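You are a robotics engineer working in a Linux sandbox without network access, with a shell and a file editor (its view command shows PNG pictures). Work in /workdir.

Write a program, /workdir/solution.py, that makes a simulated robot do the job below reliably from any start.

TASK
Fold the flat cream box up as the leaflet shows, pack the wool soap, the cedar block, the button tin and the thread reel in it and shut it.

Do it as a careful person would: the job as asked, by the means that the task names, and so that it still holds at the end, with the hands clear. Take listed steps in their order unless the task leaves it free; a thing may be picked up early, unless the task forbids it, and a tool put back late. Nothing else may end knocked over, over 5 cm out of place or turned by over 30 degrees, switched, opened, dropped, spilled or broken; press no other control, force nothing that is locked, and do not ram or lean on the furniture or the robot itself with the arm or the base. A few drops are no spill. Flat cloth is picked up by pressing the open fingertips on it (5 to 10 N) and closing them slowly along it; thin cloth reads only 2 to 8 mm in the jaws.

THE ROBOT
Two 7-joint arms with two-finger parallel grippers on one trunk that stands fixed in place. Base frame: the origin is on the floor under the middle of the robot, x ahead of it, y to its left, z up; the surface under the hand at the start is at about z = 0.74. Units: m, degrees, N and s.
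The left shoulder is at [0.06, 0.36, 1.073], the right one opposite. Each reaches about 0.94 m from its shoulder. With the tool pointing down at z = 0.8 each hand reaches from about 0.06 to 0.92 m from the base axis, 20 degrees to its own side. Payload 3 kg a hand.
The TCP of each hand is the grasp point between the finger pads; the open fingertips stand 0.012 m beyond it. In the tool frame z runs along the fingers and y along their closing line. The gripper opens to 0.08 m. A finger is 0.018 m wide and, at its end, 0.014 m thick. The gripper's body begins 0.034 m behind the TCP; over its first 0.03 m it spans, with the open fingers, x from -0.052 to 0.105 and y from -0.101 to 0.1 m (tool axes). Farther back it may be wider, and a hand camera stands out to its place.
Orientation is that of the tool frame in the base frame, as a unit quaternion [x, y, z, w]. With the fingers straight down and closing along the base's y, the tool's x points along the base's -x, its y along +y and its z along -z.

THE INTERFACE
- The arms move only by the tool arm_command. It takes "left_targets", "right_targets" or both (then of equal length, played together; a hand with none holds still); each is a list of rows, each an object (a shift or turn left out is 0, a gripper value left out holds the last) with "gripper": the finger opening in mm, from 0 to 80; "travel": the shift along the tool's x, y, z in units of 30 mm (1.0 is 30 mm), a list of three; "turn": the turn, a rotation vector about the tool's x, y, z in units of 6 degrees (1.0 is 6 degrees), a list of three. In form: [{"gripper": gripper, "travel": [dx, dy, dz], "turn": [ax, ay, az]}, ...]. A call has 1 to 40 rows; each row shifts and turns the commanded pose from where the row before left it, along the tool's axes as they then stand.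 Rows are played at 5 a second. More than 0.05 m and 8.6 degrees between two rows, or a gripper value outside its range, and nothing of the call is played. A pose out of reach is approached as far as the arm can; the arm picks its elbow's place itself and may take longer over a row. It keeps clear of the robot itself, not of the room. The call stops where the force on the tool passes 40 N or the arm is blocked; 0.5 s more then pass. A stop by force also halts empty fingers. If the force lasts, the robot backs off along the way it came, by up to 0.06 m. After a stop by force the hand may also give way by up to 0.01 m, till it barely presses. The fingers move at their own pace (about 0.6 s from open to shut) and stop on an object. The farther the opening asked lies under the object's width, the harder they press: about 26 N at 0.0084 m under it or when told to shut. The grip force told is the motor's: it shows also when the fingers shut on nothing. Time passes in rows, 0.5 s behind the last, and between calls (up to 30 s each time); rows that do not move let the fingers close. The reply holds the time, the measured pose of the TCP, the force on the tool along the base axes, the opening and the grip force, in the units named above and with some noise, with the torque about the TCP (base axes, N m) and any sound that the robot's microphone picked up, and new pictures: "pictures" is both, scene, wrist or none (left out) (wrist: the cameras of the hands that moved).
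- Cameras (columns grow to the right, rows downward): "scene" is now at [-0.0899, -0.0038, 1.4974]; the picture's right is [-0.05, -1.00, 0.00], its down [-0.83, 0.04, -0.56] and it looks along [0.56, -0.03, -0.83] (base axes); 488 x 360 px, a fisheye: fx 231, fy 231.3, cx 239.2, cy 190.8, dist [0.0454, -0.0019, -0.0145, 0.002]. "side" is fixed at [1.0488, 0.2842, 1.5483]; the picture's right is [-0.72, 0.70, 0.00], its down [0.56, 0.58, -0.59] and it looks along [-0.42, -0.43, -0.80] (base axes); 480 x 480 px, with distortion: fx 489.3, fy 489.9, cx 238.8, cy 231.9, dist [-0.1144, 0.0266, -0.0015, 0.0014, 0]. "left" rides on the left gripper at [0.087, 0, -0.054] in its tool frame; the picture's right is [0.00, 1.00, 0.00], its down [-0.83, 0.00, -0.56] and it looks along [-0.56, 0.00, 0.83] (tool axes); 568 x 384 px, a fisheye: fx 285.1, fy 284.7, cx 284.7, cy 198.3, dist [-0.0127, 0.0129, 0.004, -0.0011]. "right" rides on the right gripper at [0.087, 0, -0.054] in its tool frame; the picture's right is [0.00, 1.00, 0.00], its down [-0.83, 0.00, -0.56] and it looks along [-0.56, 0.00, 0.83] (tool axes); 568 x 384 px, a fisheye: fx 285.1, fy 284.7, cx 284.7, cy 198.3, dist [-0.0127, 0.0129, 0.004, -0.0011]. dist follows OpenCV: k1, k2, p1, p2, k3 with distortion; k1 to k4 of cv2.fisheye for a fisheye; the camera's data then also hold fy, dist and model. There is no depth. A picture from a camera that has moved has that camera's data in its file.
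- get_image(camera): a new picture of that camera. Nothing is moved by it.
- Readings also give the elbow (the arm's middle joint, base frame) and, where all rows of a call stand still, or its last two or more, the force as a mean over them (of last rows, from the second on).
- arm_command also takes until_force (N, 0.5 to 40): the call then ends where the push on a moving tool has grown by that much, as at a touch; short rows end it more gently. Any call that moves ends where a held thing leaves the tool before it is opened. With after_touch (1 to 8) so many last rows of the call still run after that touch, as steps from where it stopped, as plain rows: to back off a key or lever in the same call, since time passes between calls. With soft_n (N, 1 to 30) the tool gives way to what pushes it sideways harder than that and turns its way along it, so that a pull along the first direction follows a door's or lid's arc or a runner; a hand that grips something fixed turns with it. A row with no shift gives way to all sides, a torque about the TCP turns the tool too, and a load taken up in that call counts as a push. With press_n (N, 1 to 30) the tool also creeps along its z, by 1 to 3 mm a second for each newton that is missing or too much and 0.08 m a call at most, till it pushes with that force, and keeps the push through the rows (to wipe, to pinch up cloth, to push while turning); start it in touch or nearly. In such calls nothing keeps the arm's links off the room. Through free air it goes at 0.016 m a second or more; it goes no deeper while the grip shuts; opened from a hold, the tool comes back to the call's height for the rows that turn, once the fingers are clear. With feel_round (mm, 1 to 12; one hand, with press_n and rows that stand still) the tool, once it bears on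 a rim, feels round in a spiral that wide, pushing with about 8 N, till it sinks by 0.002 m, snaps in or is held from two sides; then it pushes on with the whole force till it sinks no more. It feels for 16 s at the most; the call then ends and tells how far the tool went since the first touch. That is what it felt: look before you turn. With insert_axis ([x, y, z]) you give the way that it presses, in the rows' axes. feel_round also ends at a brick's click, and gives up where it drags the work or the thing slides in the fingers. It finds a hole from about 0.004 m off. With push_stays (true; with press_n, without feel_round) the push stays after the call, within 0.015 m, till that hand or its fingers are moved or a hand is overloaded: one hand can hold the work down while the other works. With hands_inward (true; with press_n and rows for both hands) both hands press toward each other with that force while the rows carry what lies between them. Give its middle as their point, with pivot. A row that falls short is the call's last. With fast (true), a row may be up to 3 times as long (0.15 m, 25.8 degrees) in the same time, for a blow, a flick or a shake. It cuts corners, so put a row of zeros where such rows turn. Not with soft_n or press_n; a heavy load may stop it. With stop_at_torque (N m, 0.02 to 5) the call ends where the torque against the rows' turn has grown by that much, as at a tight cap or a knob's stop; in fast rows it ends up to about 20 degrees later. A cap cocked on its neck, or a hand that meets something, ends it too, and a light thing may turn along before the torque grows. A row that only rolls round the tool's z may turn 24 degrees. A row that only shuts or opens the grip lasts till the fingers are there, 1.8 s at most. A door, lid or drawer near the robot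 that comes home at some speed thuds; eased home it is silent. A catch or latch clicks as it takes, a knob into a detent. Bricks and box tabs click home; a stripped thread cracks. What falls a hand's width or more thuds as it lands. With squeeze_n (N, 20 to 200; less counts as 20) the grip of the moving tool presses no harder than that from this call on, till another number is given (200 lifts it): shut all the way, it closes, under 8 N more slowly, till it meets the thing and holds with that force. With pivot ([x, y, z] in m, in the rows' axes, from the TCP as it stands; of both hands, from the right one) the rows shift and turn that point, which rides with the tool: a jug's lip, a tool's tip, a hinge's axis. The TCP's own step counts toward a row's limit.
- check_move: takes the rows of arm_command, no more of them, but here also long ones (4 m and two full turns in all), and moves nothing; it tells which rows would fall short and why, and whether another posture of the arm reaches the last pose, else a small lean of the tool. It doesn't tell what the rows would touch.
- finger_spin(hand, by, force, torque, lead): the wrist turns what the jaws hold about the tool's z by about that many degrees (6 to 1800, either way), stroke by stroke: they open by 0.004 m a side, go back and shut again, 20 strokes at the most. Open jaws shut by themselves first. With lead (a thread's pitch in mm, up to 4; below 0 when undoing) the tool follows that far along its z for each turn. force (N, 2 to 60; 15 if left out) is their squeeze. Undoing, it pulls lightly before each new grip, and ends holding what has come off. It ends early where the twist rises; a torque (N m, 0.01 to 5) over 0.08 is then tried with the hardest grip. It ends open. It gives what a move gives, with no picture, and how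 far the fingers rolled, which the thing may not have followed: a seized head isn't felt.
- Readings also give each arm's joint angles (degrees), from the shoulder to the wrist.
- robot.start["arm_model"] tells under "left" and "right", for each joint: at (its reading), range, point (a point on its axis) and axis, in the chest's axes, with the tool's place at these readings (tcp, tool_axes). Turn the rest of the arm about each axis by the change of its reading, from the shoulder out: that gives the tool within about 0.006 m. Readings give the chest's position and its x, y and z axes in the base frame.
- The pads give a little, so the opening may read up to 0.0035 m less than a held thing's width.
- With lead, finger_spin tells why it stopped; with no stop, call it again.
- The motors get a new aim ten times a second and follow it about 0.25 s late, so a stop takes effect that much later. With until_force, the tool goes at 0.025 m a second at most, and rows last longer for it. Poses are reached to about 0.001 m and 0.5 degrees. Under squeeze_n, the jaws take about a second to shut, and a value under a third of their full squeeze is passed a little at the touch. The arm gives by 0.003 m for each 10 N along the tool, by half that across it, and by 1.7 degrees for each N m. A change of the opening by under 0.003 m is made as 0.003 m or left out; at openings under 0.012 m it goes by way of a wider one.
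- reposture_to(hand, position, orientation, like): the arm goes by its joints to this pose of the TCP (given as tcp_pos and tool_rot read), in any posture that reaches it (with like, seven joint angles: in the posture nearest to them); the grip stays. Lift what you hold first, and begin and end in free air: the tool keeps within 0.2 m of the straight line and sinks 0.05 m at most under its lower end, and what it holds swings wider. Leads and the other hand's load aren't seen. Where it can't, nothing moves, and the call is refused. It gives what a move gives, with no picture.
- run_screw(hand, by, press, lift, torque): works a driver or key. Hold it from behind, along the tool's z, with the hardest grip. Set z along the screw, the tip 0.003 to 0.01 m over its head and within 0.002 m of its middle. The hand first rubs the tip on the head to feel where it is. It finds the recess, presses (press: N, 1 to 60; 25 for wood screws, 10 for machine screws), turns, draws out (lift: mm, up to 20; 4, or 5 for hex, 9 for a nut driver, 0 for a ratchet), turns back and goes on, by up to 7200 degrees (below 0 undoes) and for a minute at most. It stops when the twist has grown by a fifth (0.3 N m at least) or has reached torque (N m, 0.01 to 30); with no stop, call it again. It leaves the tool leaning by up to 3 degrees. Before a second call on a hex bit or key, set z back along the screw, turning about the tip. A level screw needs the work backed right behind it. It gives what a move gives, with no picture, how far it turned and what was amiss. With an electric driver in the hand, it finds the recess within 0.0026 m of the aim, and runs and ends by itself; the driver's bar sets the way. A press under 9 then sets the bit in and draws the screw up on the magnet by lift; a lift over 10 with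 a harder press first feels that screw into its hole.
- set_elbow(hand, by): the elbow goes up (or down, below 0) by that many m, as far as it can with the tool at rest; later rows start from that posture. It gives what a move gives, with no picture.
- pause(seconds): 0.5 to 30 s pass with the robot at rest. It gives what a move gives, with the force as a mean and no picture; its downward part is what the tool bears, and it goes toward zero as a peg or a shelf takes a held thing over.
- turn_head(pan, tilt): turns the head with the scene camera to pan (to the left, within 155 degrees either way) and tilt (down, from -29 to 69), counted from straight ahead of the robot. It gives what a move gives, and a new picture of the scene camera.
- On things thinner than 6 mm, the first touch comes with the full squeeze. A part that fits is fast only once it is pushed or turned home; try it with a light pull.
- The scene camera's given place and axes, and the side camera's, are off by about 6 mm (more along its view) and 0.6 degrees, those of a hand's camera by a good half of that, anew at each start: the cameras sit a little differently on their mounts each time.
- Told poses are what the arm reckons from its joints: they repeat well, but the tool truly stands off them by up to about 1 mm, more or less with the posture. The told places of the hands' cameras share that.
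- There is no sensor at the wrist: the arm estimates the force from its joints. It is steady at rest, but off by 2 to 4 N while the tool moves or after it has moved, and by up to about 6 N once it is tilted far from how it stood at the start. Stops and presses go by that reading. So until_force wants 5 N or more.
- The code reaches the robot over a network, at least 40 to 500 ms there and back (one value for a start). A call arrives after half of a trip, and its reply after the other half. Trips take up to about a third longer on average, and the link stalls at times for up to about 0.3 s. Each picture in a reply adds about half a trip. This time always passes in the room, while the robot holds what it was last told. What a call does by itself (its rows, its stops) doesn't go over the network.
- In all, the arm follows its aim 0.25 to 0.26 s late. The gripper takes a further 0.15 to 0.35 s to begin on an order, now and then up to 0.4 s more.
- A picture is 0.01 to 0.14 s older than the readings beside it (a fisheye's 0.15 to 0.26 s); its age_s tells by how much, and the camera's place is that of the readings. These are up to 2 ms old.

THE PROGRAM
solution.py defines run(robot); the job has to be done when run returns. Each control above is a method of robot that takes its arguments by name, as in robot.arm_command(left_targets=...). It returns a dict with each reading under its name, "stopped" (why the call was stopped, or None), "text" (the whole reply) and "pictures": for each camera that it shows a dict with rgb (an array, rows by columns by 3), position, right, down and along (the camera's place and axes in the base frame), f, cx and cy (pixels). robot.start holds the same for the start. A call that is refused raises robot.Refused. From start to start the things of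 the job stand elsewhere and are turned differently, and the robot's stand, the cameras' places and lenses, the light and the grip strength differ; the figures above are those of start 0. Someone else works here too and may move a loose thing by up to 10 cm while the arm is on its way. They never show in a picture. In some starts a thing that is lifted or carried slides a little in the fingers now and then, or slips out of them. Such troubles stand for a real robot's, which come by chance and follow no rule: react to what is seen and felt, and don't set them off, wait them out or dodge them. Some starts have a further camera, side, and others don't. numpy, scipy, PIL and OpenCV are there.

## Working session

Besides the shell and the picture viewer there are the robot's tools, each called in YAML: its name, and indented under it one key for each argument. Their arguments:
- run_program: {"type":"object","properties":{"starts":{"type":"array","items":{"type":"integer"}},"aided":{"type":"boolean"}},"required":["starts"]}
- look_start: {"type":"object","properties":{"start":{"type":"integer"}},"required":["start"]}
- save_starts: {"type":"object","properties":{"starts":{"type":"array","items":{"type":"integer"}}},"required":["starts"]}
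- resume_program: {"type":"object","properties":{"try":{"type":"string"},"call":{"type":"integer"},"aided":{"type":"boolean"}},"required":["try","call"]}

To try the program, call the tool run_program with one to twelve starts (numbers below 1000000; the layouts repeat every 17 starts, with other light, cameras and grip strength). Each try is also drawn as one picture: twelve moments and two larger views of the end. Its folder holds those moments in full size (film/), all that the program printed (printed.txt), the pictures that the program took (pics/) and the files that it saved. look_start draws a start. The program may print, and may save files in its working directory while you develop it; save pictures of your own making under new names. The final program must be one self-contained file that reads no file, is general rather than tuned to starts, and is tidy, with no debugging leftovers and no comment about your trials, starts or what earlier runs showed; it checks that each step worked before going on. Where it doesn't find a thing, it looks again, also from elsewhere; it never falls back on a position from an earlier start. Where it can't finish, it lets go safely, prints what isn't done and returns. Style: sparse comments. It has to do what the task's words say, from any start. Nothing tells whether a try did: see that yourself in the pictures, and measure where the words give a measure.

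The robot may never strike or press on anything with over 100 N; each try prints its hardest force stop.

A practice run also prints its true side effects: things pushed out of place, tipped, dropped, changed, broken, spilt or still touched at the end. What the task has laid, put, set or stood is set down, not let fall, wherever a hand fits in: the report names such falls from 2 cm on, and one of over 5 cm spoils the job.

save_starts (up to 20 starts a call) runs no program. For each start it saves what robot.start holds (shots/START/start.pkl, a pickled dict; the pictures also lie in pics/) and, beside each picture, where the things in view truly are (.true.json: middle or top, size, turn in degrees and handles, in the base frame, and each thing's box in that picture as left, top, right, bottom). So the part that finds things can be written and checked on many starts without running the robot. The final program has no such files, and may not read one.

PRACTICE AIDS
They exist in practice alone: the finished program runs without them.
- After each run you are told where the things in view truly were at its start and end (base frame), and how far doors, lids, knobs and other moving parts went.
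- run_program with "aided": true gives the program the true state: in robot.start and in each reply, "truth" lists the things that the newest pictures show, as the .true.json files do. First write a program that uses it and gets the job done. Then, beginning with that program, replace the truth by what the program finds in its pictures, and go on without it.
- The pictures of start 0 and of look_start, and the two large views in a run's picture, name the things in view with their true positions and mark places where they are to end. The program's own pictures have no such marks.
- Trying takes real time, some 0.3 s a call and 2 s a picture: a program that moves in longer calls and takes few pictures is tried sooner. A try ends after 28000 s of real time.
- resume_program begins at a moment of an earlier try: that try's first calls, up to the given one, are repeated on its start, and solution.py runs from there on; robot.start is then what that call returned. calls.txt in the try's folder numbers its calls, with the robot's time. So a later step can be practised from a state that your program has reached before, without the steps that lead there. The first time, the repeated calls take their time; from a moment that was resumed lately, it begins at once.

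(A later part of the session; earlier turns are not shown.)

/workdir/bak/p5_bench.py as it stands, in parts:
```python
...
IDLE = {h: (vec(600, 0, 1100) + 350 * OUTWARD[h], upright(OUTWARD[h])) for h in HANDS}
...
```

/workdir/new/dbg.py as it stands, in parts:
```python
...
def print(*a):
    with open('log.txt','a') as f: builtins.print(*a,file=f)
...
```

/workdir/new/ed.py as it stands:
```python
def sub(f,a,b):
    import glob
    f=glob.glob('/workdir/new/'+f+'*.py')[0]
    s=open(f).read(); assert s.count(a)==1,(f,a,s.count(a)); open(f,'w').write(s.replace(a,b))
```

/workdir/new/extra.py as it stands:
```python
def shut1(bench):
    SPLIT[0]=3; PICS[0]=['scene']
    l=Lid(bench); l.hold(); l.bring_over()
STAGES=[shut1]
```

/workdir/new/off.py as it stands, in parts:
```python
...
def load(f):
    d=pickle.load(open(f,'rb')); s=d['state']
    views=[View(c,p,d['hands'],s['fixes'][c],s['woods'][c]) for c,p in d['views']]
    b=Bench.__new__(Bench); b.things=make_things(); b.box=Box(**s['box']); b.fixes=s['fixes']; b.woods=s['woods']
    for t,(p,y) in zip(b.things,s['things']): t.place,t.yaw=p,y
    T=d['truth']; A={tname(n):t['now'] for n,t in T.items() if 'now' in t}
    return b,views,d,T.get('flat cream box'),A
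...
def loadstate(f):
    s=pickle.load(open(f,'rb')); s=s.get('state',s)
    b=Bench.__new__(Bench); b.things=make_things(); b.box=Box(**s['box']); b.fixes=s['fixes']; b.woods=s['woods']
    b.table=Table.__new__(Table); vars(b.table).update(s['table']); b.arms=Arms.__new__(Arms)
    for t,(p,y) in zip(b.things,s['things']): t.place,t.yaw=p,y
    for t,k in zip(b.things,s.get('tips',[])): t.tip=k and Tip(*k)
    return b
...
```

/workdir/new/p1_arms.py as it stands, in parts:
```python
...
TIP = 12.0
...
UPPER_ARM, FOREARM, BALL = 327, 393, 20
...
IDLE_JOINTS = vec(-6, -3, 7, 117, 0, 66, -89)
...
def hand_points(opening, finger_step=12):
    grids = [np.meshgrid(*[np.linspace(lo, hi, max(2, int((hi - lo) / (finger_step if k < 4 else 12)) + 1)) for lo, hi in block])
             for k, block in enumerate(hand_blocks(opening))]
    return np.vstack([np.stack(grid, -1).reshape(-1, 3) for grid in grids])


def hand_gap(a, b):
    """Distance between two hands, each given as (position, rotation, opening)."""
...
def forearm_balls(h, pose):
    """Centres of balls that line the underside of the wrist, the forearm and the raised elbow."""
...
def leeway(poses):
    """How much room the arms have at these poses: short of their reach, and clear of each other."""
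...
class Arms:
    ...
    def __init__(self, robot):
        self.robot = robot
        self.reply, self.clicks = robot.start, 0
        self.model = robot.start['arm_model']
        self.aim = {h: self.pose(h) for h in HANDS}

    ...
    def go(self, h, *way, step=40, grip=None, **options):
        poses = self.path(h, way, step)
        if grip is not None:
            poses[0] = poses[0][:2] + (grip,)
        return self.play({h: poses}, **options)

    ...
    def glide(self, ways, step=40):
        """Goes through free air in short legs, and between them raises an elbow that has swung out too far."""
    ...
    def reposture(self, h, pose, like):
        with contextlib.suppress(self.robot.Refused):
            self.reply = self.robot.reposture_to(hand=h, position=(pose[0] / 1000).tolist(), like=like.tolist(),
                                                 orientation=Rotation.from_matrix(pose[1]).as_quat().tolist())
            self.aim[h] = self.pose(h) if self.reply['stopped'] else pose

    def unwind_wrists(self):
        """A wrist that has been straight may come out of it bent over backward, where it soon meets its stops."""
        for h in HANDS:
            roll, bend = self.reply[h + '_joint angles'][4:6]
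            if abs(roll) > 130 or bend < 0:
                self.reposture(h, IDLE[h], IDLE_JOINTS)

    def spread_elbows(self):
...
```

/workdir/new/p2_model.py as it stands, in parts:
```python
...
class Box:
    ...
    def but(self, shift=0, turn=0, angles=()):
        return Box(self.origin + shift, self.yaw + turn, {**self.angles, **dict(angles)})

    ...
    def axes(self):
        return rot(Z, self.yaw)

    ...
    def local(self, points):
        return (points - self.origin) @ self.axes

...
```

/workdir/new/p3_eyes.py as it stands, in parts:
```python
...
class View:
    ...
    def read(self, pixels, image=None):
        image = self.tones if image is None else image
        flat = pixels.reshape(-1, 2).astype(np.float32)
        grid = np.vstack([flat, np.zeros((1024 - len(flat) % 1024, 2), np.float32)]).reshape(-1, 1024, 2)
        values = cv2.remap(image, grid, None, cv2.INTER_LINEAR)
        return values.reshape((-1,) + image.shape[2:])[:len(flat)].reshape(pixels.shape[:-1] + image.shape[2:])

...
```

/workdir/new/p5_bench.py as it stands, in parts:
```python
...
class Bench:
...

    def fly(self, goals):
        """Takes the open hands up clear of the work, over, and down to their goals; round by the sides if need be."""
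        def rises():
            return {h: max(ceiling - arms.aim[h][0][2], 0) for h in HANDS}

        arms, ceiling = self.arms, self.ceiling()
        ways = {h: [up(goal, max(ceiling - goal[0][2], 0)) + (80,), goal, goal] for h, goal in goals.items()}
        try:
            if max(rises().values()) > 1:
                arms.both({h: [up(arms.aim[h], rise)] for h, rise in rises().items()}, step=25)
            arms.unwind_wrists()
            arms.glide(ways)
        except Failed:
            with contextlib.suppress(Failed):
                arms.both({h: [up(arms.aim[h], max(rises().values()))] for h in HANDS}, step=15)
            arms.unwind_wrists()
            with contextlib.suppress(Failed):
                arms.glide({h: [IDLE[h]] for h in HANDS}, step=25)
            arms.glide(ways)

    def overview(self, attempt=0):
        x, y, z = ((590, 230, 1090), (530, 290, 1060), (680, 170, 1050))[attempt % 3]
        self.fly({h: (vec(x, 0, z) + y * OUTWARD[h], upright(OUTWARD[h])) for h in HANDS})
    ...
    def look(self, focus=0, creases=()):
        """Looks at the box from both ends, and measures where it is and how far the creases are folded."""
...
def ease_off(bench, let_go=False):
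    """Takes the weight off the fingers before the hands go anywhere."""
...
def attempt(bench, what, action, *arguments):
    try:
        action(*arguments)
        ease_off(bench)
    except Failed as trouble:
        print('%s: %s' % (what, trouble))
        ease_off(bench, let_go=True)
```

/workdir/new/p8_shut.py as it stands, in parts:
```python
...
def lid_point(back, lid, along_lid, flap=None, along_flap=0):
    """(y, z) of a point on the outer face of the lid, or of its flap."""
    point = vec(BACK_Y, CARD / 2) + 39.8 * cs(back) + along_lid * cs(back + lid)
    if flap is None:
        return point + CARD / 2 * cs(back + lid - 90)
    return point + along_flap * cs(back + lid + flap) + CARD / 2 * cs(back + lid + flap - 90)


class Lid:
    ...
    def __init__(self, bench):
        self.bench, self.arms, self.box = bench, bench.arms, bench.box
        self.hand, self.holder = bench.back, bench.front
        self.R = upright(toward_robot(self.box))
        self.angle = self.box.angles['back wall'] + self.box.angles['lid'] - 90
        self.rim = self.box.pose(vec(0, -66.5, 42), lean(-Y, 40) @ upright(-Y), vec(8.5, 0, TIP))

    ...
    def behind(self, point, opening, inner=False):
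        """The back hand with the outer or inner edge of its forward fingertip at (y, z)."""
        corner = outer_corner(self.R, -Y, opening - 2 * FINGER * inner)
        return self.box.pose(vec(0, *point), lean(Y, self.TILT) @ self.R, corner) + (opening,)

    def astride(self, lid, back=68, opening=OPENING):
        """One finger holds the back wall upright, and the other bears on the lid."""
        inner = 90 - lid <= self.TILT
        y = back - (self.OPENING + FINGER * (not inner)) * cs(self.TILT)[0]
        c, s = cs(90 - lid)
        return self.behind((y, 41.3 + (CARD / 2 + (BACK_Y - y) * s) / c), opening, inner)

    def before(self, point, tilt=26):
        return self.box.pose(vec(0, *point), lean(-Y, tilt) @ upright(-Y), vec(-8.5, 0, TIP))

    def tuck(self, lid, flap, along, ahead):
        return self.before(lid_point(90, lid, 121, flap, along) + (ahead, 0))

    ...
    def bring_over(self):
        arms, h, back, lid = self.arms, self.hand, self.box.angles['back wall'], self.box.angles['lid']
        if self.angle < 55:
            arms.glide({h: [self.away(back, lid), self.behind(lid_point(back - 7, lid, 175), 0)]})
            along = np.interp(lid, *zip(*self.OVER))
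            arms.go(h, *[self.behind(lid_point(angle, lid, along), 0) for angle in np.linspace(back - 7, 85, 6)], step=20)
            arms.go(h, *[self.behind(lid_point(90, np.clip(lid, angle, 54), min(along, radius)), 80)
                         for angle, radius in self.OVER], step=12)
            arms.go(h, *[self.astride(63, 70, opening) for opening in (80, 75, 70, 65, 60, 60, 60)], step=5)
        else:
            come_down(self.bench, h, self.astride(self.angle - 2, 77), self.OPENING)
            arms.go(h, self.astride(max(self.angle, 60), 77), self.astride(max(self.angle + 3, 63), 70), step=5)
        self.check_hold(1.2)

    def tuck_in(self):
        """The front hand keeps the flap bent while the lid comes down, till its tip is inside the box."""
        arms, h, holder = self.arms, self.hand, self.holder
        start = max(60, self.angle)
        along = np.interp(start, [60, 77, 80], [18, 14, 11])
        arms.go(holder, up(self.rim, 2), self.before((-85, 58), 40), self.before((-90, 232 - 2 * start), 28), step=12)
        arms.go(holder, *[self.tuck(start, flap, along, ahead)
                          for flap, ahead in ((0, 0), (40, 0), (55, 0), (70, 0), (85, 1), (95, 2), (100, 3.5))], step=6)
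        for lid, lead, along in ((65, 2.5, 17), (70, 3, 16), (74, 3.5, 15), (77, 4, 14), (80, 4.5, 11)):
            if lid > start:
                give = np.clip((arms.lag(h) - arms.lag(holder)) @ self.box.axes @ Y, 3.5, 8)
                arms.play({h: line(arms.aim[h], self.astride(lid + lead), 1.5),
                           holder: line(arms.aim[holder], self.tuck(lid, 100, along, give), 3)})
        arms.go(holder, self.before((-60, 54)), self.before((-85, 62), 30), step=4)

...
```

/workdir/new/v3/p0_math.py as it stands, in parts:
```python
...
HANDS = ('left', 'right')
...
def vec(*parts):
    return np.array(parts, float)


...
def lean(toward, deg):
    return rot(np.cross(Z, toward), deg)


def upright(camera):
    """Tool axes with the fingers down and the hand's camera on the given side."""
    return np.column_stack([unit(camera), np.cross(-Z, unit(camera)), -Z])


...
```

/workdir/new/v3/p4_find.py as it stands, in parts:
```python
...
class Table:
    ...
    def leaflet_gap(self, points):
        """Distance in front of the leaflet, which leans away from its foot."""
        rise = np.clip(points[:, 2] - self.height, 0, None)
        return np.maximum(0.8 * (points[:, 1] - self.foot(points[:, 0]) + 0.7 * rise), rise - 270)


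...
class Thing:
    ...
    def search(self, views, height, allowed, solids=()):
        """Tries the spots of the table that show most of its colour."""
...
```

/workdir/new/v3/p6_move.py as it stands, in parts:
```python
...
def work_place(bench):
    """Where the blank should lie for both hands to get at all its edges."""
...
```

```bash
cd /workdir/new && cat > o18.py <<'EOF'
from off import *
import os,re
seen={}
for f in sorted(glob.glob('/workdir/runs/1[0-9][0-9]_*/state_*.pkl')):
    try: s=pickle.load(open(f,'rb'))
    except Exception: continue
    if s.get('table') and s['box']['angles']['back wall']>25 and s['box']['angles']['lid']<10: seen[int(re.search(r'start(\d+)',f)[1])%17]=f
for k,f in sorted(seen.items()):
    b=loadstate(f); out=[]
    for t in (40,43,45,47):
        pose=b.box.pose(vec(0,-66.5,42),lean(-Y,t)@upright(-Y),vec(8.5,0,TIP))
        hi=(pose[0]+b.box.axes@(40*-Y)+110*Z,pose[1])
        g=[]
        for q in (pose,hi):
            P=hand_points(70)@q[1].T+q[0]
            g.append(min(b.table.leaflet_gap(P).min(), b.table.leaflet_gap(np.array(forearm_balls(b.front,q))).min()-BALL))
        P=hand_points(70,3)@pose[1].T+pose[0]; L=b.box.local(P); L=L[(np.abs(L[:,0])<72)&(L[:,2]>90)]
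        out.append('%d: leaf %.0f/%.0f z %.0f r %.0f lee %.0f'%(t,*g,P[:,2].min()-740,np.hypot(L[:,1]-66.6,L[:,2]-41.3).min(),leeway({b.front:pose})))
    print(k,b.front,b.box.origin[:2].round(),' | '.join(out))
EOF
python3 o18.py; grep -h "hold<" ../runs/1[34]*/trace.txt | grep -v come_down | grep -o "j\[.*\]" | cut -d'|' -f1 | sed 's/j\[//; s/\].*//' | awk '{print $2, $1}' | sort -n | head -20 | tr '\n' ';'
```

```text
0 left [578.  64.] 40: leaf 389/482 z 25 r 149 lee 254 | 43: leaf 390/483 z 19 r 153 lee 254 | 45: leaf 390/484 z 15 r 155 lee 254 | 47: leaf 391/484 z 11 r 156 lee 253
1 left [578.  54.] 40: leaf 393/487 z 25 r 149 lee 255 | 43: leaf 394/488 z 19 r 153 lee 255 | 45: leaf 395/488 z 15 r 155 lee 255 | 47: leaf 395/489 z 11 r 156 lee 254
2 left [595. 107.] 40: leaf 394/488 z 24 r 149 lee 245 | 43: leaf 395/489 z 18 r 153 lee 244 | 45: leaf 396/490 z 14 r 155 lee 244 | 47: leaf 397/490 z 10 r 156 lee 243
3 left [577.  13.] 40: leaf 464/558 z 25 r 149 lee 244 | 43: leaf 465/559 z 19 r 153 lee 244 | 45: leaf 466/559 z 15 r 155 lee 244 | 47: leaf 466/560 z 11 r 156 lee 244
4 right [616.  29.] 40: leaf 61/75 z 26 r 149 lee 196 | 43: leaf 55/68 z 20 r 153 lee 197 | 45: leaf 51/63 z 16 r 155 lee 198 | 47: leaf 47/59 z 12 r 156 lee 198
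5 left [582.  53.] 40: leaf 394/487 z 25 r 149 lee 243 | 43: leaf 394/488 z 19 r 153 lee 243 | 45: leaf 395/489 z 15 r 155 lee 242 | 47: leaf 396/489 z 11 r 156 lee 242
6 left [580.  54.] 40: leaf 375/468 z 25 r 149 lee 248 | 43: leaf 375/469 z 19 r 153 lee 248 | 45: leaf 376/469 z 15 r 155 lee 248 | 47: leaf 377/470 z 11 r 156 lee 247
7 left [577. 116.] 40: leaf 378/472 z 25 r 149 lee 265 | 43: leaf 379/473 z 19 r 153 lee 264 | 45: leaf 380/473 z 15 r 155 lee 264 | 47: leaf 380/474 z 11 r 156 lee 263
8 left [571.  71.] 40: leaf 376/470 z 25 r 149 lee 266 | 43: leaf 377/471 z 19 r 153 lee 266 | 45: leaf 377/471 z 15 r 155 lee 266 | 47: leaf 378/472 z 11 r 156 lee 265
9 left [579.  11.] 40: leaf 390/484 z 25 r 149 lee 237 | 43: leaf 391/485 z 19 r 153 lee 238 | 45: leaf 392/485 z 15 r 155 lee 238 | 47: leaf 392/486 z 11 r 156 lee 238
10 left [581.  13.] 40: leaf 442/536 z 25 r 149 lee 240 | 43: leaf 443/537 z 19 r 153 lee 241 | 45: leaf 444/537 z 15 r 155 lee 241 | 47: leaf 444/538 z 11 r 156 lee 241
11 left [573.  65.] 40: leaf 384/478 z 25 r 149 lee 265 | 43: leaf 385/478 z 19 r 153 lee 265 | 45: leaf 385/479 z 15 r 155 lee 265 | 47: leaf 386/480 z 11 r 156 lee 265
12 left [575.  12.] 40: leaf 430/523 z 25 r 149 lee 245 | 43: leaf 431/524 z 19 r 153 lee 245 | 45: leaf 431/525 z 15 r 155 lee 246 | 47: leaf 432/525 z 11 r 156 lee 246
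13 left [621.  51.] 40: leaf 407/501 z 25 r 149 lee 215 | 43: leaf 408/502 z 19 r 153 lee 215 | 45: leaf 409/502 z 15 r 155 lee 215 | 47: leaf 409/503 z 11 r 156 lee 215
14 left [580.  14.] 40: leaf 388/481 z 25 r 149 lee 238 | 43: leaf 388/482 z 19 r 153 lee 238 | 45: leaf 389/483 z 15 r 155 lee 239 | 47: leaf 390/483 z 11 r 156 lee 238
15 left [585. 200.] 40: leaf 421/514 z 25 r 149 lee 263 | 43: leaf 422/515 z 19 r 153 lee 261 | 45: leaf 422/516 z 15 r 155 lee 259 | 47: leaf 423/517 z 11 r 156 lee 258
16 left [576. 187.] 40: leaf 444/537 z 27 r 149 lee 284 | 43: leaf 445/538 z 21 r 153 lee 282 | 45: leaf 446/539 z 17 r 155 lee 281 | 47: leaf 446/539 z 13 r 156 lee 280
13 21;13 22;13 22;18 37;
```

```bash
cd /workdir/new && for f in $(ls -t ../runs/*/trace.txt | head -150); do g=$(grep -E "^[0-9]+ [0-9]+ hold<(close|shut|raise_back|<lambda)" $f | tail -1 | grep -o "F\[.*" | cut -c1-60); [ -n "$g" ] && echo "$(basename $(dirname $f)) $g"; done | head -40
```

```text
161_start157 F[-2 -1 15] g70 o0.4 l359 e-298 j[60 28] | [0 -1.2] -1 
156_start135 F[2 0 14] g70 o0.3 l456 e-300 j[39 19] | [0.1 -0.4] -1 back=
144_start112 F[3 -1 20] g70 o0.4 l428 e-321 j[21 13]
133_start117 F[7 -1 21] g70 o0.5 l451 e-282
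123_start78 F[0 0 20] g70 o0.2 l385 e-331
123_start61 F[0 0 16] g70 o0.5 l436 e-315
123_start80 F[3 -3 21] g70 o0.4 l393 e-304
123_start74 F[2 0 16] g70 o0.3 l402 e-333
123_start77 F[0 0 17] g70 o0.3 l418 e-328
123_start75 F[3 -1 17] g69 o0.4 l411 e-314
123_start76 F[4 -1 15] g70 o0.1 l440 e-324
123_start79 F[1 2 18] g70 o0.4 l445 e-326
122_start83 F[4 0 19] g70 o0.5 l445 e-261
122_start61 F[1 0 16] g70 o0.2 l432 e-312
122_start64 F[5 0 17] g70 o0.5 l446 e-321
122_start68 F[3 0 19] g70 o0.3 l463 e-325
122_start60 F[5 0 16] g70 o0.3 l408 e-325
122_start65 F[6 1 19] g70 o0.3 l406 e-333
122_start63 F[1 -3 19] g70 o0.3 l405 e-313
122_start62 F[2 1 13] g70 o0.2 l463 e-325
120_start66 F[1 -2 16] g70 o0.3 l468 e-275
120_start67 F[3 -2 17] g70 o0.2 l432 e-314
120_start71 F[3 -2 19] g70 o0.4 l396 e-331
120_start70 F[3 1 19] g70 o0.4 l447 e-315
120_start84 F[3 3 16] g70 o0.3 l468 e-316
120_start83 F[4 0 16] g70 o0.4 l451 e-276
118_start66 F[-1 0 16] g70 o0.4 l459 e-273
118_start67 F[0 0 17] g70 o0.3 l429 e-309
118_start89 F[-2 -3 14] g70 o0.5 l368 e-272
118_start58 F[-2 -1 17] g70 o0.3 l429 e-315
118_start73 F[4 -2 19] g70 o0.2 l408 e-327
118_start59 F[4 -2 18] g70 o0.3 l414 e-329
115_start69 F[1 1 15] g70 o0.5 e-316
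115_start57 F[3 -2 18] g70 o0.2 e-336
115_start56 F[4 -1 19] g70 o0.3 e-315
115_start72 F[-3 -2 20] g70 o0.2 e-338
114_start55 F[-1 -1 16] g70 e-415
114_start44 F[5 -2 22] g70 e-338
114_start42 F[3 2 17] g70 e-333
114_start51 F[1 1 21] g70 e-332
```

```bash
cd /workdir/new && mkdir -p v4 && cp p[0-9]_*.py v4/ && python3 - <<'EOF'
from ed import sub
sub('p8',"lean(-Y, 40) @ upright(-Y), vec(8.5, 0, TIP))","lean(-Y, 44) @ upright(-Y), vec(8.5, 0, TIP))")
sub('p8',"""            arms.go(h, *[self.behind(lid_point(angle, lid, along), 0) for angle in np.linspace(back - 7, 85, 6)], step=20)
""","""            # A low lid is taken near its end, or the hand's body would come down on the flap.
            arms.go(h, *[self.behind(lid_point(angle, lid, along + np.interp(angle + lid, [35, 75], [12, 0])), 0)
                         for angle in np.linspace(back - 7, 85, 6)], step=20)
""")
sub('p8',"""self.before((-90, 232 - 2 * start), 28), step=12)
        arms.go(holder, *[self.tuck(start, flap, along, ahead)
                          for flap, ahead in ((0, 0), (40, 0), (55, 0), (70, 0), (85, 1), (95, 2), (100, 3.5))], step=6)
""","""self.before((-90, 258 - 2 * start), 28),
                self.tuck(start, -50, 34, 0), step=12)
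        arms.go(holder, *[self.tuck(start, flap, along + max(10 - flap, 0) / 4, np.interp(flap, [70, 95, 100], [0, 2, 3.5]))
                          for flap in (-25, 10, 40, 55, 70, 85, 95, 100)], step=6)
""")
sub('p1','''    def unwind_wrists(self):
        """A wrist that has been straight may come out of it bent over backward, where it soon meets its stops."""
        for h in HANDS:
            roll, bend = self.reply[h + '_joint angles'][4:6]
            if abs(roll) > 130 or bend < 0:
                self.reposture(h, IDLE[h], IDLE_JOINTS)
''','''    def wound_up(self):
        """A shoulder or wrist that has been straight may come out of it bent over backward, and soon meet its stops."""
        joints = {h: self.reply[h + '_joint angles'] for h in HANDS}
        return [h for h, q in joints.items() if abs(q[0] - q[2]) > 180 or abs(q[4]) > 130 or q[5] < 0]

    def unwind(self):
        for h in HANDS if self.cramped else self.wound_up():
            self.reposture(h, IDLE[h], IDLE_JOINTS)
        self.cramped = False
''')
sub('p1',"self.reply, self.clicks = robot.start, 0","self.reply, self.clicks, self.cramped = robot.start, 0, False")
s=open('p5_bench.py').read().replace('unwind_wrists','unwind'); open('p5_bench.py','w').write(s)
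sub('p5',"def fly(self, goals):","def fly(self, goals, again=True):")
sub('p5',"""                arms.glide({h: [IDLE[h]] for h in HANDS}, step=25)
            arms.glide(ways)
""","""                arms.glide({h: [IDLE[h]] for h in HANDS}, step=25)
            arms.glide(ways)
        if again and arms.wound_up():
            self.fly(goals, again=False)
""")
sub('p5',"""        print('%s: %s' % (what, trouble))
        ease_off(bench, let_go=True)
""","""        print('%s: %s' % (what, trouble))
        bench.arms.cramped = isinstance(trouble, OutOfReach)
        ease_off(bench, let_go=True)
""")
EOF
cat > o19.py <<'EOF'
from off import *
b=loadstate('/workdir/runs/158_start157/state_549.pkl'); l=Lid(b)
for start in (60,70,80):
    a=l.astride(start+3,70,60)
    W=[l.before((-85,58),40),l.before((-90,258-2*start),28),l.tuck(start,-50,34,0)]+[l.tuck(start,f,18+max(10-f,0)/4,0) for f in (-25,10,40,100)]
    print(start,[round(hand_gap(a,w+(70,))) for w in W],[b.box.local(w[0]+w[1]@vec(-8.5,0,12))[1:].round().tolist() for w in W])
EOF
python3 o19.py; grep -h -E "reposture_to|set_elbow" ../runs/1[1-4]*/trace.txt | python3 -c "
import sys,re,numpy as np
A=[]
for l in sys.stdin:
    m=re.findall(r'\[(.*?)\]',l)
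    if len(m)>1: A.append([float(x) for x in m[-1].split(',')])
A=np.array(A); d=np.abs(A[:,0]-A[:,2]); print(len(A),np.sort(d)[-25:]); print(A[np.argsort(d)[-6:]])"
```

```text
60 [70, 71, 27, 38, 33, 31, 17] [[-85.0, 58.0], [-90.0, 138.0], [-43.0, 136.0], [-52.0, 125.0], [-55.0, 109.0], [-56.0, 100.0], [-46.0, 85.0]]
70 [69, 73, 43, 43, 38, 35, 18] [[-85.0, 58.0], [-90.0, 118.0], [-57.0, 115.0], [-65.0, 103.0], [-65.0, 87.0], [-65.0, 78.0], [-52.0, 65.0]]
80 [69, 70, 46, 47, 38, 35, 22] [[-85.0, 58.0], [-90.0, 98.0], [-68.0, 93.0], [-74.0, 79.0], [-71.0, 64.0], [-69.0, 55.0], [-54.0, 44.0]]
682 [ 93.5  93.6  93.7  93.7  93.7  94.1  94.1  94.2  94.3  94.6  95.1  95.2
  95.3  95.3  96.3 101.4 105.2 107.7 108.6 110.9 117.  123.1 175.  231.9
 267.1]
[[ -51.8   25.3   59.1  132.2   32.5   35.4 -112.9]
 [ -31.2   67.8   85.8  104.4  -71.1   83.9   39. ]
 [ -53.8    8.4   69.3  143.7    3.3   30.5  -77.1]
 [  96.1  -40.6  -78.9  114.4  -40.7   78.5  -59.6]
 [ 123.6  -25.8 -108.3  124.7  -31.6   51.2  -56.3]
 [ 141.5  -20.8 -125.6  125.5  -24.2   44.9  -58.9]]
```

```bash
cd /workdir/new && python3 -c "
from ed import sub
sub('p1','abs(q[0] - q[2]) > 180','abs(q[0] - q[2]) > 150')" && awk '$2>20 && $2<190' ../runs/158_start139/calls.txt | sed 's/ s arm_command//; s/ s get_image/ IMG/' | tr '\n' ';'; cp extra.plain extra.py; cat extra.py; ./bld arrange
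```

```text
16 21.2;17 22.6;18 23.9;19 25.3;20 25.4 IMG;21 25.5 IMG;22 26.5;23 27.7;24 28.4;25 28.5 IMG;26 28.6 IMG;27 29.4;28 30.8;29 32.2;30 33.4;31 34.6;32 34.6 IMG;33 34.7 IMG;34 35.5;35 36.5;36 37.5;37 38.2;38 38.3 IMG;39 38.4 IMG;40 41.6;41 43.7;42 45.0;43 45.1 IMG;44 47.4;45 49.7;46 51.4;47 52.4;48 53.9;49 55.1;50 56.2;51 58.0;52 59.2;53 59.2 IMG;54 60.9;55 62.0;56 64.2;57 65.7;58 67.1;59 69.0;60 70.7 s reposture_to;61 70.7 IMG;62 70.8 IMG;63 72.6;64 73.6;65 76.8;66 78.0;67 79.6;68 80.3;69 82.3;70 83.5;71 84.6 s reposture_to;72 84.6 IMG;73 84.7 IMG;74 86.5;75 87.5;76 90.9;77 92.2;78 92.9;79 93.7;80 95.5;81 96.7;82 96.7 IMG;83 96.8 IMG;84 98.6;85 99.6;86 102.8;87 104.6;88 105.4;89 106.2;90 107.9;91 109.3;92 109.4 IMG;93 109.5 IMG;94 111.4;95 112.6;96 115.8;97 117.8;98 118.6;99 119.4;100 121.2;101 122.5;102 122.6 IMG;103 122.7 IMG;104 124.7;105 126.0;106 129.2;107 131.0;108 131.7;109 133.5;110 134.7;111 134.8 IMG;112 134.9 IMG;113 137.0;114 137.1 IMG;115 137.2 IMG;116 138.8;117 139.8;118 140.7;119 143.3;120 145.5;121 146.9;122 148.1;123 150.7;124 151.8;125 153.0;126 153.8;127 156.0;128 157.1;129 159.7;130 164.6;131 175.1 s pause;132 177.1;133 177.9;134 179.7;135 181.2;136 182.2;137 183.1;138 183.2 IMG;139 183.3 IMG;140 185.5;141 186.6;142 187.5;STAGES=[s for _,s in STEPS]
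```

run_program:
  starts: [139]
  aided: true

```text
start 139: the program ran to its end; ended at 121 s after 101 calls; force stops 2, the hardest at 40 N; side effects: none; picture: runs/166_start139/film.png
truly, at the start (base frame, m): flat cream box middle [0.524, -0.079, 0.741], turned 169.0 degrees; wool soap middle [0.826, -0.003, 0.749], turned -10.0 degrees; flat cream box inside top [0.524, -0.081, 0.743], turned 169.0 degrees; cedar block middle [0.705, -0.22, 0.749], turned 149.0 degrees; button tin middle [0.36, -0.013, 0.749], turned -80.0 degrees; thread reel middle [0.336, -0.148, 0.75], turned 123.0 degrees; flat cream box inner wall middle [0.55, 0.05, 0.741], turned to 0.0 degrees (shut 90.0, open 0.0); flat cream box left lid wing middle [0.58, -0.264, 0.741], turned to 0.0 degrees (shut 90.0, open 0.0); flat cream box wall top middle [0.545, 0.028, 0.741], turned to -0.0 degrees (shut 90.0, open 0.0); flat cream box right front ear middle [0.442, 0.026, 0.741], turned to -0.0 degrees (shut 90.0, open 0.0); flat cream box front wall middle [0.541, 0.005, 0.741], turned to -0.0 degrees (shut 90.0, open 0.0); flat cream box lid flap middle [0.476, -0.318, 0.741], turned to 0.0 degrees (shut 90.0, open 0.0); flat cream box lid middle [0.491, -0.243, 0.741], turned to -0.0 degrees (shut 90.0, open 0.0); flat cream box left back ear middle [0.606, -0.183, 0.741], turned to 0.0 degrees (shut 90.0, open 0.0); flat cream box back wall middle [0.507, -0.164, 0.741], turned to -0.0 degrees (shut 90.0, open 0.0); flat cream box left front ear middle [0.64, -0.013, 0.741], turned to -0.0 degrees (shut 90.0, open 0.0)
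truly, at the end (base frame, m): flat cream box middle [0.571, 0.019, 0.742], turned 180.0 degrees; wool soap middle [0.826, -0.003, 0.749], turned -10.0 degrees; flat cream box inside top [0.571, 0.017, 0.743], turned 180.0 degrees; cedar block middle [0.704, -0.251, 0.749], turned 178.0 degrees; button tin middle [0.36, -0.013, 0.749], turned -80.0 degrees; thread reel middle [0.336, -0.148, 0.75], turned 123.0 degrees; flat cream box lid middle [0.57, -0.148, 0.742], turned to 0.0 degrees (shut 90.0, open 0.0); flat cream box front wall middle [0.571, 0.105, 0.742], turned to 0.0 degrees (shut 90.0, open 0.0); flat cream box wall top middle [0.571, 0.128, 0.742], turned to -0.0 degrees (shut 90.0, open 0.0); flat cream box back wall middle [0.57, -0.067, 0.742], turned to -0.0 degrees (shut 90.0, open 0.0); flat cream box inner wall middle [0.571, 0.151, 0.742], turned to -0.0 degrees (shut 90.0, open 0.0); flat cream box lid flap middle [0.57, -0.225, 0.742], turned to 0.0 degrees (shut 90.0, open 0.0); flat cream box right lid wing middle [0.479, -0.151, 0.742], turned to 0.1 degrees (shut 90.0, open 0.0); flat cream box left lid wing middle [0.661, -0.151, 0.742], turned to 0.1 degrees (shut 90.0, open 0.0); flat cream box right front ear middle [0.47, 0.107, 0.742], turned to 0.0 degrees (shut 90.0, open 0.0); flat cream box left front ear middle [0.672, 0.106, 0.742], turned to 0.0 degrees (shut 90.0, open 0.0)
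truly, parts that move: flat cream box inner wall turns from 90 (shut) to 0 (open) degrees: 0 at the start, 0 to 0 on the way, -0 at the end; flat cream box left lid wing turns from 90 (shut) to 0 (open) degrees: 0 at the start, 0 to 0.1 on the way, 0.1 at the end; flat cream box wall top turns from 90 (shut) to 0 (open) degrees: -0 at the start, -0 to -0 on the way, -0 at the end; flat cream box right front ear turns from 90 (shut) to 0 (open) degrees: -0 at the start, -0 to -0 on the way, 0 at the end; flat cream box front wall turns from 90 (shut) to 0 (open) degrees: -0 at the start, -0 to -0 on the way, 0 at the end; flat cream box lid flap turns from 90 (shut) to 0 (open) degrees: 0 at the start, 0 to 0 on the way, 0 at the end; flat cream box lid turns from 90 (shut) to 0 (open) degrees: -0 at the start, -0 to -0 on the way, 0 at the end; flat cream box left back ear turns from 90 (shut) to 0 (open) degrees: 0 at the start, 0 to 0 on the way, 0 at the end
```

```bash
cd /workdir/new && ./sm 1; grep -E "slide_blank|reposture|set_elbow" ../runs/166*/trace.txt | cut -c1-200
```

```text
12:54:02
=== 166_start139
  survey 39 near 288 left 104 foot -480 | 
  arrange 101  | 53 block r180/0/10 706,-217 off 0,1 e 0,0,0,0; STOP 66 stopped in row 5 (right hand):  40 N ; STOP 77 stopped in row 5 (right hand):  40 N 
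   
4 6 reposture_to left [0.135, 0.346, 1.3909] [45.6, -1.4, -31.7, 117.2, -0.7, 64.1, -75.5]
60 70 reposture_to left [0.2229, 0.254, 1.336] [27.5, 22.1, 13.2, 111.9, -6.9, 46.8, -56.7]
63 72 fly<slide_blank L[0 -40.4 64.3] lag[0 -0.4 -0.4] F[-2 0 -2] g80 R[0.2 159.9 64.1] lag[0.2 0 -0.6] F[-1 0 0] g80 o0.2 l227 e-340 j[-11 36] [-10 19]
64 74 fly<slide_blank L[0.4 -40 28 ] lag[0.4 0 0 ] F[-1 1 -0] g80 R[0.3 160.1 27.6] lag[0.4 0.1 -0.4] F[0 0 0] g80 o0.3 l217 e-336 j[-12 32] [-15 14]
65 77 slide_blank<attempt L[0.7 -40.6 2.5] lag[-0.8 0.2 7.1] F[5 -3 17] g80 R[0.8 160.4 3 ] lag[-0.5 -0.2 6.6] F[4 4 17] g80 o0.4 l211 e-331 j[-13 30] [-17 11]
66 78 slide_blank<attempt L[-2.6 -54.1 3.2] lag[0 0 0] F[-2 0 -2] g80 R[-8.4 145.5 3.5] lag[0 0 0] F[2 -1 1] g80 o0.0 l217 e-326 j[-13 30] [-17 13]
71 84 reposture_to left [0.2451, 0.279, 1.33] [11.8, 24.7, 29.9, 111.4, -16.2, 48.0, -51.1]
74 86 fly<slide_blank L[0 -40 64.9] lag[0 0 0.2] F[-1 1 -1] g80 R[0.4 159.2 65.4] lag[0.4 -0.8 0.7] F[0 0 2] g80 o0.1 l262 e-338 j[-23 37] [-12 21]
75 87 fly<slide_blank L[-0.2 -40.1 28 ] lag[-0.2 -0.1 0 ] F[-1 1 -2] g80 R[-0.8 159.9 28.5] lag[-0.8 -0.1 0.4] F[-2 -1 -0] g80 o0.2 l253 e-334 j[-25 34] [-16 16]
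76 90 slide_blank<attempt L[0.6 -40.6 2.8] lag[-0.8 0.3 7.2] F[5 -2 14] g80 R[1.2 160.5 3.1] lag[-0.1 -0.1 6.7] F[-1 2 16] g80 o0.4 l247 e-329 j[-27 32] [-18 13]
77 92 slide_blank<attempt L[-4 -57.6 3.3] lag[0 0 0] F[-2 1 -1] g80 R[-10.6 142.1 3.4] lag[0 0 0] F[-1 0 2] g80 o0.0 l254 e-324 j[-26 31] [-18 15]
84 98 fly<slide_blank L[-0.7 -40.1 65.1] lag[-0.7 -0.1 0.4] F[-1 2 -2] g80 R[-0.2 159.9 64.4] lag[-0.1 -0.1 -0.3] F[-1 1 1] g80 o0.3 l268 e-336 j[-23 36] [-13 22]
85 99 fly<slide_blank L[-0.2 -39.7 28.2] lag[-0.1 0.3 0.1] F[1 0 -3] g80 R[0 159.9 28.3] lag[0 -0.1 0.2] F[-1 1 1] g80 o0.3 l260 e-332 j[-25 33] [-17 18]
86 103 slide_blank<attempt L[0.5 -40.1 3 ] lag[-0.9 0.7 7.5] F[5 -4 18] g80 R[0.6 161.2 3.2] lag[-0.8 0.6 7 ] F[4 3 19] g80 o0.4 l254 e-327 j[-26 31] [-19 15]
87 105 slide_blank<attempt L[-15.2 -112.6 2.6] lag[-2.1 3.6 7.3] F[1 7 13] g80 R[-45.7 85.7 3.2] lag[-1.8 2 6.4] F[2 7 18] g80 o0.4 l283 e-307 j[-24 29] [-20 24]
93 111 fly<slide_blank L[0.1 -39.5 65.5] lag[0.1 0.5 0.8] F[-1 1 -2] g80 R[0.3 159.3 64.6] lag[0.3 -0.8 -0.1] F[-1 1 2] g80 o0.3 l292 e-320 j[-21 34] [-16 28]
94 112 fly<slide_blank L[-0.1 -39.6 28.2] lag[-0.1 0.4 0.2] F[-2 1 -1] g80 R[-0.4 159.6 28 ] lag[-0.4 -0.4 0 ] F[0 0 1] g80 o0.3 l285 e-315 j[-24 31] [-19 25]
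95 115 slide_blank<attempt L[0.1 -40.3 3 ] lag[-1.3 0.5 7.4] F[3 -2 17] g80 R[1.4 160.4 3.1] lag[-0.1 -0.3 7.2] F[5 2 16] g80 o0.4 l280 e-311 j[-25 29] [-21 22]
96 117 slide_blank<attempt L[-2.3 -48.3 2.9] lag[-1.2 3.9 7.4] F[-1 5 13] g80 R[-7.5 151.8 3.2] lag[0.2 1.7 6.6] F[4 7 15] g80 o0.5 l283 e-309 j[-24 29] [-21 24]
```

```bash
cd /workdir/new && cp ../runs/166_start139/state_39.pkl ../runs/166_start139/state_62.pkl && cat > extra.py <<'EOF'
def sl(bench):
    a=bench.box; g=work_place(bench)
    for k,split in enumerate((1,0,0,0,0,0)):
        SPLIT[0]=split
        attempt(bench,'slide',slide_blank,bench,(g,a)[k%2].but())
        SPLIT[0]=0
        bench.look(55)
STAGES=[sl]
EOF
./bld 166_start139 62 sl sl
```

```text
(no output)
```

resume_program:
  try: "166_start139"
  call: 62
  aided: true

```text
start 139: the program ran to its end; ended at 167 s after 87 calls; force stops 2, the hardest at 40 N; side effects: none; picture: runs/167_start139/film.png
truly, at the start (base frame, m): flat cream box middle [0.524, -0.079, 0.741], turned 169.0 degrees; wool soap middle [0.826, -0.003, 0.749], turned -10.0 degrees; flat cream box inside top [0.524, -0.081, 0.743], turned 169.0 degrees; cedar block middle [0.705, -0.22, 0.749], turned 149.0 degrees; button tin middle [0.36, -0.013, 0.749], turned -80.0 degrees; thread reel middle [0.336, -0.148, 0.75], turned 123.0 degrees; flat cream box inner wall middle [0.55, 0.05, 0.741], turned to 0.0 degrees (shut 90.0, open 0.0); flat cream box left lid wing middle [0.58, -0.264, 0.741], turned to 0.0 degrees (shut 90.0, open 0.0); flat cream box wall top middle [0.545, 0.028, 0.741], turned to -0.0 degrees (shut 90.0, open 0.0); flat cream box right front ear middle [0.442, 0.026, 0.741], turned to -0.0 degrees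 (shut 90.0, open 0.0); flat cream box front wall middle [0.541, 0.005, 0.741], turned to -0.0 degrees (shut 90.0, open 0.0); flat cream box lid flap middle [0.476, -0.318, 0.741], turned to 0.0 degrees (shut 90.0, open 0.0); flat cream box lid middle [0.491, -0.243, 0.741], turned to -0.0 degrees (shut 90.0, open 0.0); flat cream box left back ear middle [0.606, -0.183, 0.741], turned to 0.0 degrees (shut 90.0, open 0.0); flat cream box back wall middle [0.507, -0.164, 0.741], turned to -0.0 degrees (shut 90.0, open 0.0); flat cream box left front ear middle [0.64, -0.013, 0.741], turned to -0.0 degrees (shut 90.0, open 0.0)
truly, at the end (base frame, m): flat cream box middle [0.528, -0.079, 0.742], turned 169.0 degrees; wool soap middle [0.826, -0.003, 0.749], turned -10.0 degrees; flat cream box inside top [0.527, -0.081, 0.743], turned 169.0 degrees; cedar block middle [0.704, -0.251, 0.749], turned 178.0 degrees; button tin middle [0.36, -0.013, 0.749], turned -80.0 degrees; thread reel middle [0.336, -0.148, 0.75], turned 123.0 degrees; flat cream box lid middle [0.496, -0.243, 0.741], turned to 0.0 degrees (shut 90.0, open 0.0); flat cream box front wall middle [0.544, 0.006, 0.742], turned to 0.0 degrees (shut 90.0, open 0.0); flat cream box wall top middle [0.548, 0.028, 0.742], turned to -0.0 degrees (shut 90.0, open 0.0); flat cream box back wall middle [0.511, -0.164, 0.742], turned to -0.0 degrees (shut 90.0, open 0.0); flat cream box inner wall middle [0.552, 0.05, 0.742], turned to -0.0 degrees (shut 90.0, open 0.0); flat cream box right lid wing middle [0.406, -0.229, 0.742], turned to 0.1 degrees (shut 90.0, open 0.0); flat cream box lid flap middle [0.482, -0.319, 0.742], turned to 0.1 degrees (shut 90.0, open 0.0); flat cream box left lid wing middle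 [0.586, -0.263, 0.742], turned to 0.1 degrees (shut 90.0, open 0.0); flat cream box right front ear middle [0.445, 0.026, 0.742], turned to 0.0 degrees (shut 90.0, open 0.0); flat cream box right side middle [0.428, -0.06, 0.742], turned to 0.1 degrees (shut 90.0, open 0.0)
truly, parts that move: flat cream box inner wall turns from 90 (shut) to 0 (open) degrees: 0 at the start, 0 to 0 on the way, -0 at the end; flat cream box left lid wing turns from 90 (shut) to 0 (open) degrees: 0 at the start, 0 to 0.1 on the way, 0.1 at the end; flat cream box wall top turns from 90 (shut) to 0 (open) degrees: -0 at the start, -0 to -0 on the way, -0 at the end; flat cream box right front ear turns from 90 (shut) to 0 (open) degrees: -0 at the start, -0 to -0 on the way, 0 at the end; flat cream box front wall turns from 90 (shut) to 0 (open) degrees: -0 at the start, -0 to -0 on the way, 0 at the end; flat cream box lid flap turns from 90 (shut) to 0 (open) degrees: 0 at the start, 0 to 0.1 on the way, 0.1 at the end; flat cream box lid turns from 90 (shut) to 0 (open) degrees: -0 at the start, -0 to -0 on the way, 0 at the end; flat cream box left back ear turns from 90 (shut) to 0 (open) degrees: 0 at the start, 0 to 0 on the way, 0 at the end
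```

```bash
cd /workdir/new && ./sm 1; grep -E " slide_blank" ../runs/167*/trace.txt | sed 's/slide_blank<attempt//; s/g80//g' | cut -c1-170 | tail -n +12
```

```text
12:57:40
=== 167_start139
  sl 149  | STOP 115 stopped in row 10 (right hand):  40 N ; STOP 134 stopped in row 4 (right hand):  40 N 
   
80 85  L[0.9 -40.4 2.7] lag[-0.6 0.4 7.3] F[4 -3 16]  R[1.4 160.5 3 ] lag[0.1 -0.2 6.6] F[4 3 15]  o0.4 l211 e-329 j[-13 30] [-17 12]
81 86  L[0.8 -40.4 2.7] lag[-0.7 0.4 7.3] F[4 -3 16]  R[1.4 160.5 3 ] lag[0.1 -0.2 6.6] F[4 3 15]  o0.4 l211 e-329 j[-13 30] [-17 12]
82 87  L[0.5 -40.9 3 ] lag[-0.4 2.5 7.8] F[4 3 13]  R[1 160.1 3.2] lag[0.7 1.2 6.2] F[6 7 17]  o0.5 l212 e-329 j[-13 30] [-17 12]
83 88  L[-1.4 -47.5 2.9] lag[-1 3.4 7.7] F[1 6 12]  R[-4.5 153.1 3.3] lag[-0.8 1.8 6.3] F[2 6 15]  o0.5 l214 e-328 j[-13 30] [-17 12]
84 88  L[-3.1 -54.2 3 ] lag[-1.4 4.2 7.8] F[2 4 13]  R[-8.4 146.4 3.3] lag[-0.5 2.6 6.3] F[3 8 15]  o0.6 l216 e-326 j[-13 30] [-17 14]
85 89  L[-4.5 -62.7 3 ] lag[-1.5 3.2 7.8] F[1 5 13]  R[-12.8 137.9 3.1] lag[-0.8 1.7 6.1] F[1 7 15]  o0.5 l220 e-323 j[-12 29] [-17 14]
86 90  L[-5.4 -69.9 3.1] lag[-1.1 3.5 7.9] F[3 4 13]  R[-16.7 130.6 3.4] lag[-0.6 2 6.4] F[2 7 17]  o0.5 l222 e-321 j[-12 29] [-17 15]
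87 91  L[-7 -77.3 3.1] lag[-1.4 3.7 7.9] F[4 6 10]  R[-21 123 3] lag[-0.8 2.1 6 ] F[3 7 18]  o0.4 l225 e-321 j[-12 29] [-17 16]
88 92  L[-8.7 -84.9 2.9] lag[-1.8 3.6 7.7] F[1 5 9]  R[-25.5 114.5 3.2] lag[-1.3 1.4 6.2] F[2 8 17]  o0.6 l228 e-318 j[-12 28] [-17 17]
89 92  L[-9.7 -92.2 3 ] lag[-1.5 3.7 7.8] F[1 4 9]  R[-28.6 107.2 3.3] lag[-0.2 1.8 6.3] F[3 9 17]  o0.6 l231 e-316 j[-12 28] [-17 17]
90 93  L[-10.6 -99.6 3 ] lag[-1.1 3.8 7.8] F[1 5 11]  R[-33.2 98.7 3.1] lag[-0.8 1.1 6.1] F[1 5 16]  o0.4 l233 e-314 j[-12 28] [-17 18]
91 94  L[-12.4 -107.2 3 ] lag[-1.5 3.6 7.8] F[-2 5 9]  R[-37.4 91.2 3.1] lag[-0.9 1.3 6.1] F[2 7 15]  o0.5 l237 e-312 j[-11 28] [-17 19]
92 95  L[-13.6 -114.9 2.9] lag[-1.5 3.4 7.7] F[-1 6 11]  R[-41.7 82.8 3.1] lag[-1.1 0.8 6.1] F[1 6 17]  o0.5 l239 e-310 j[-11 28] [-18 20]
93 96  L[-15.3 -122 3.2] lag[-1.9 3.7 8 ] F[1 5 12]  R[-45.4 75.6 3.3] lag[-0.8 1.4 6.3] F[2 8 17]  o0.6 l243 e-308 j[-11 27] [-18 21]
94 96  L[-16 -129.8 3.1] lag[-1.3 3.3 7.9] F[0 6 10]  R[-49.3 67.4 3 ] lag[-0.6 1.1 6 ] F[-2 4 14]  o0.5 l246 e-305 j[-11 27] [-18 22]
95 97  L[-18.1 -137.2 3.1] lag[-2.1 3.4 7.9] F[1 4 9]  R[-53.1 59.7 3.1] lag[-0.3 1.4 6.1] F[2 6 18]  o0.6 l248 e-304 j[-11 27] [-18 23]
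96 98  L[-19.1 -144.1 3 ] lag[-1.7 3.9 7.8] F[-1 6 11]  R[-57.8 51.7 3.3] lag[-0.9 1.2 6.3] F[-2 7 17]  o0.5 l251 e-301 j[-10 27] [-18 24]
105 109  L[0.5 -40.5 2.7] lag[-0.9 0.3 7 ] F[1 0 17]  R[1.6 161.1 3.2] lag[0.1 0.4 7.2] F[7 3 18]  o0.4 l293 e-306 j[-30 30] [-18 22]
106 112  L[31.7 49.6 2.9] lag[-4 -2.1 7 ] F[-5 -6 12]  R[66.9 247.8 3.2] lag[-1.8 -2.2 7.8] F[-2 -5 14]  o0.5 l252 e-333 j[-32 34] [-18 12]
114 122  L[0.5 -40 2.8] lag[-0.9 0.9 7.2] F[1 -3 16]  R[0.4 161.2 3.2] lag[-0.9 0.6 6.8] F[3 2 19]  o0.3 l257 e-334 j[-32 34] [-18 14]
115 125  L[-6.9 -92 3.2] lag[0 0 0] F[0 1 4]  R[-25.1 106.3 3.5] lag[0 0 0] F[-1 -1 2]  o0.0 l279 e-319 j[-31 32] [-19 19]
124 138  L[0.9 -40 2.9] lag[-0.5 0.9 7.3] F[4 -4 14]  R[0.6 160.8 3.2] lag[-0.8 0.2 7.1] F[4 1 18]  o0.5 l277 e-321 j[-30 32] [-20 19]
125 140  L[21.4 18.1 2.9] lag[-2.4 -0.9 7.2] F[-2 -2 6]  R[42.8 216.8 3.3] lag[-3.8 -1.8 7.7] F[-5 -5 15]  o0.5 l252 e-337 j[-32 34] [-20 12]
133 150  L[1.3 -39.8 3.1] lag[-0.1 1.1 7.5] F[4 -4 14]  R[1.1 160.5 3.3] lag[-0.2 0 6.9] F[2 4 16]  o0.5 l256 e-339 j[-32 34] [-20 13]
134 151  L[-1 -50.5 2.8] lag[0 0 0] F[-2 1 -1]  R[-5 149 3.1] lag[0 0 0] F[0 -1 1]  o0.0 l260 e-335 j[-32 34] [-20 14]
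143 161  L[0.6 -40.3 2.6] lag[-0.8 0.6 7.1] F[1 -2 15]  R[0.7 160.1 3.1] lag[-0.7 -0.4 6.8] F[3 1 18]  o0.4 l259 e-337 j[-32 34] [-21 14]
144 163  L[10.3 -24.5 3 ] lag[-3.1 -1.8 7.4] F[-3 -7 12]  R[18.8 174.7 3.3] lag[-2.5 -3.1 7.5] F[-3 -5 14]  o0.4 l252 e-338 j[-32 34] [-22 12]
```

```bash
cd /workdir/new && python3 - <<'EOF'
from ed import sub
sub('p6',"np.linalg.norm(goal.origin - box.origin) / 8, abs(goal.yaw - box.yaw) / 2))","np.linalg.norm(goal.origin - box.origin) / 4, abs(goal.yaw - box.yaw)))")
sub('p6',"""    for _ in range(9):
        bench.notice_moves""","""    for _ in range(14):
        bench.notice_moves""")
EOF
sed -i 's/(1,0,0,0,0,0)/(0,)*10/' extra.py && ./bld 166_start139 62 sl sl
```

```text
(no output)
```

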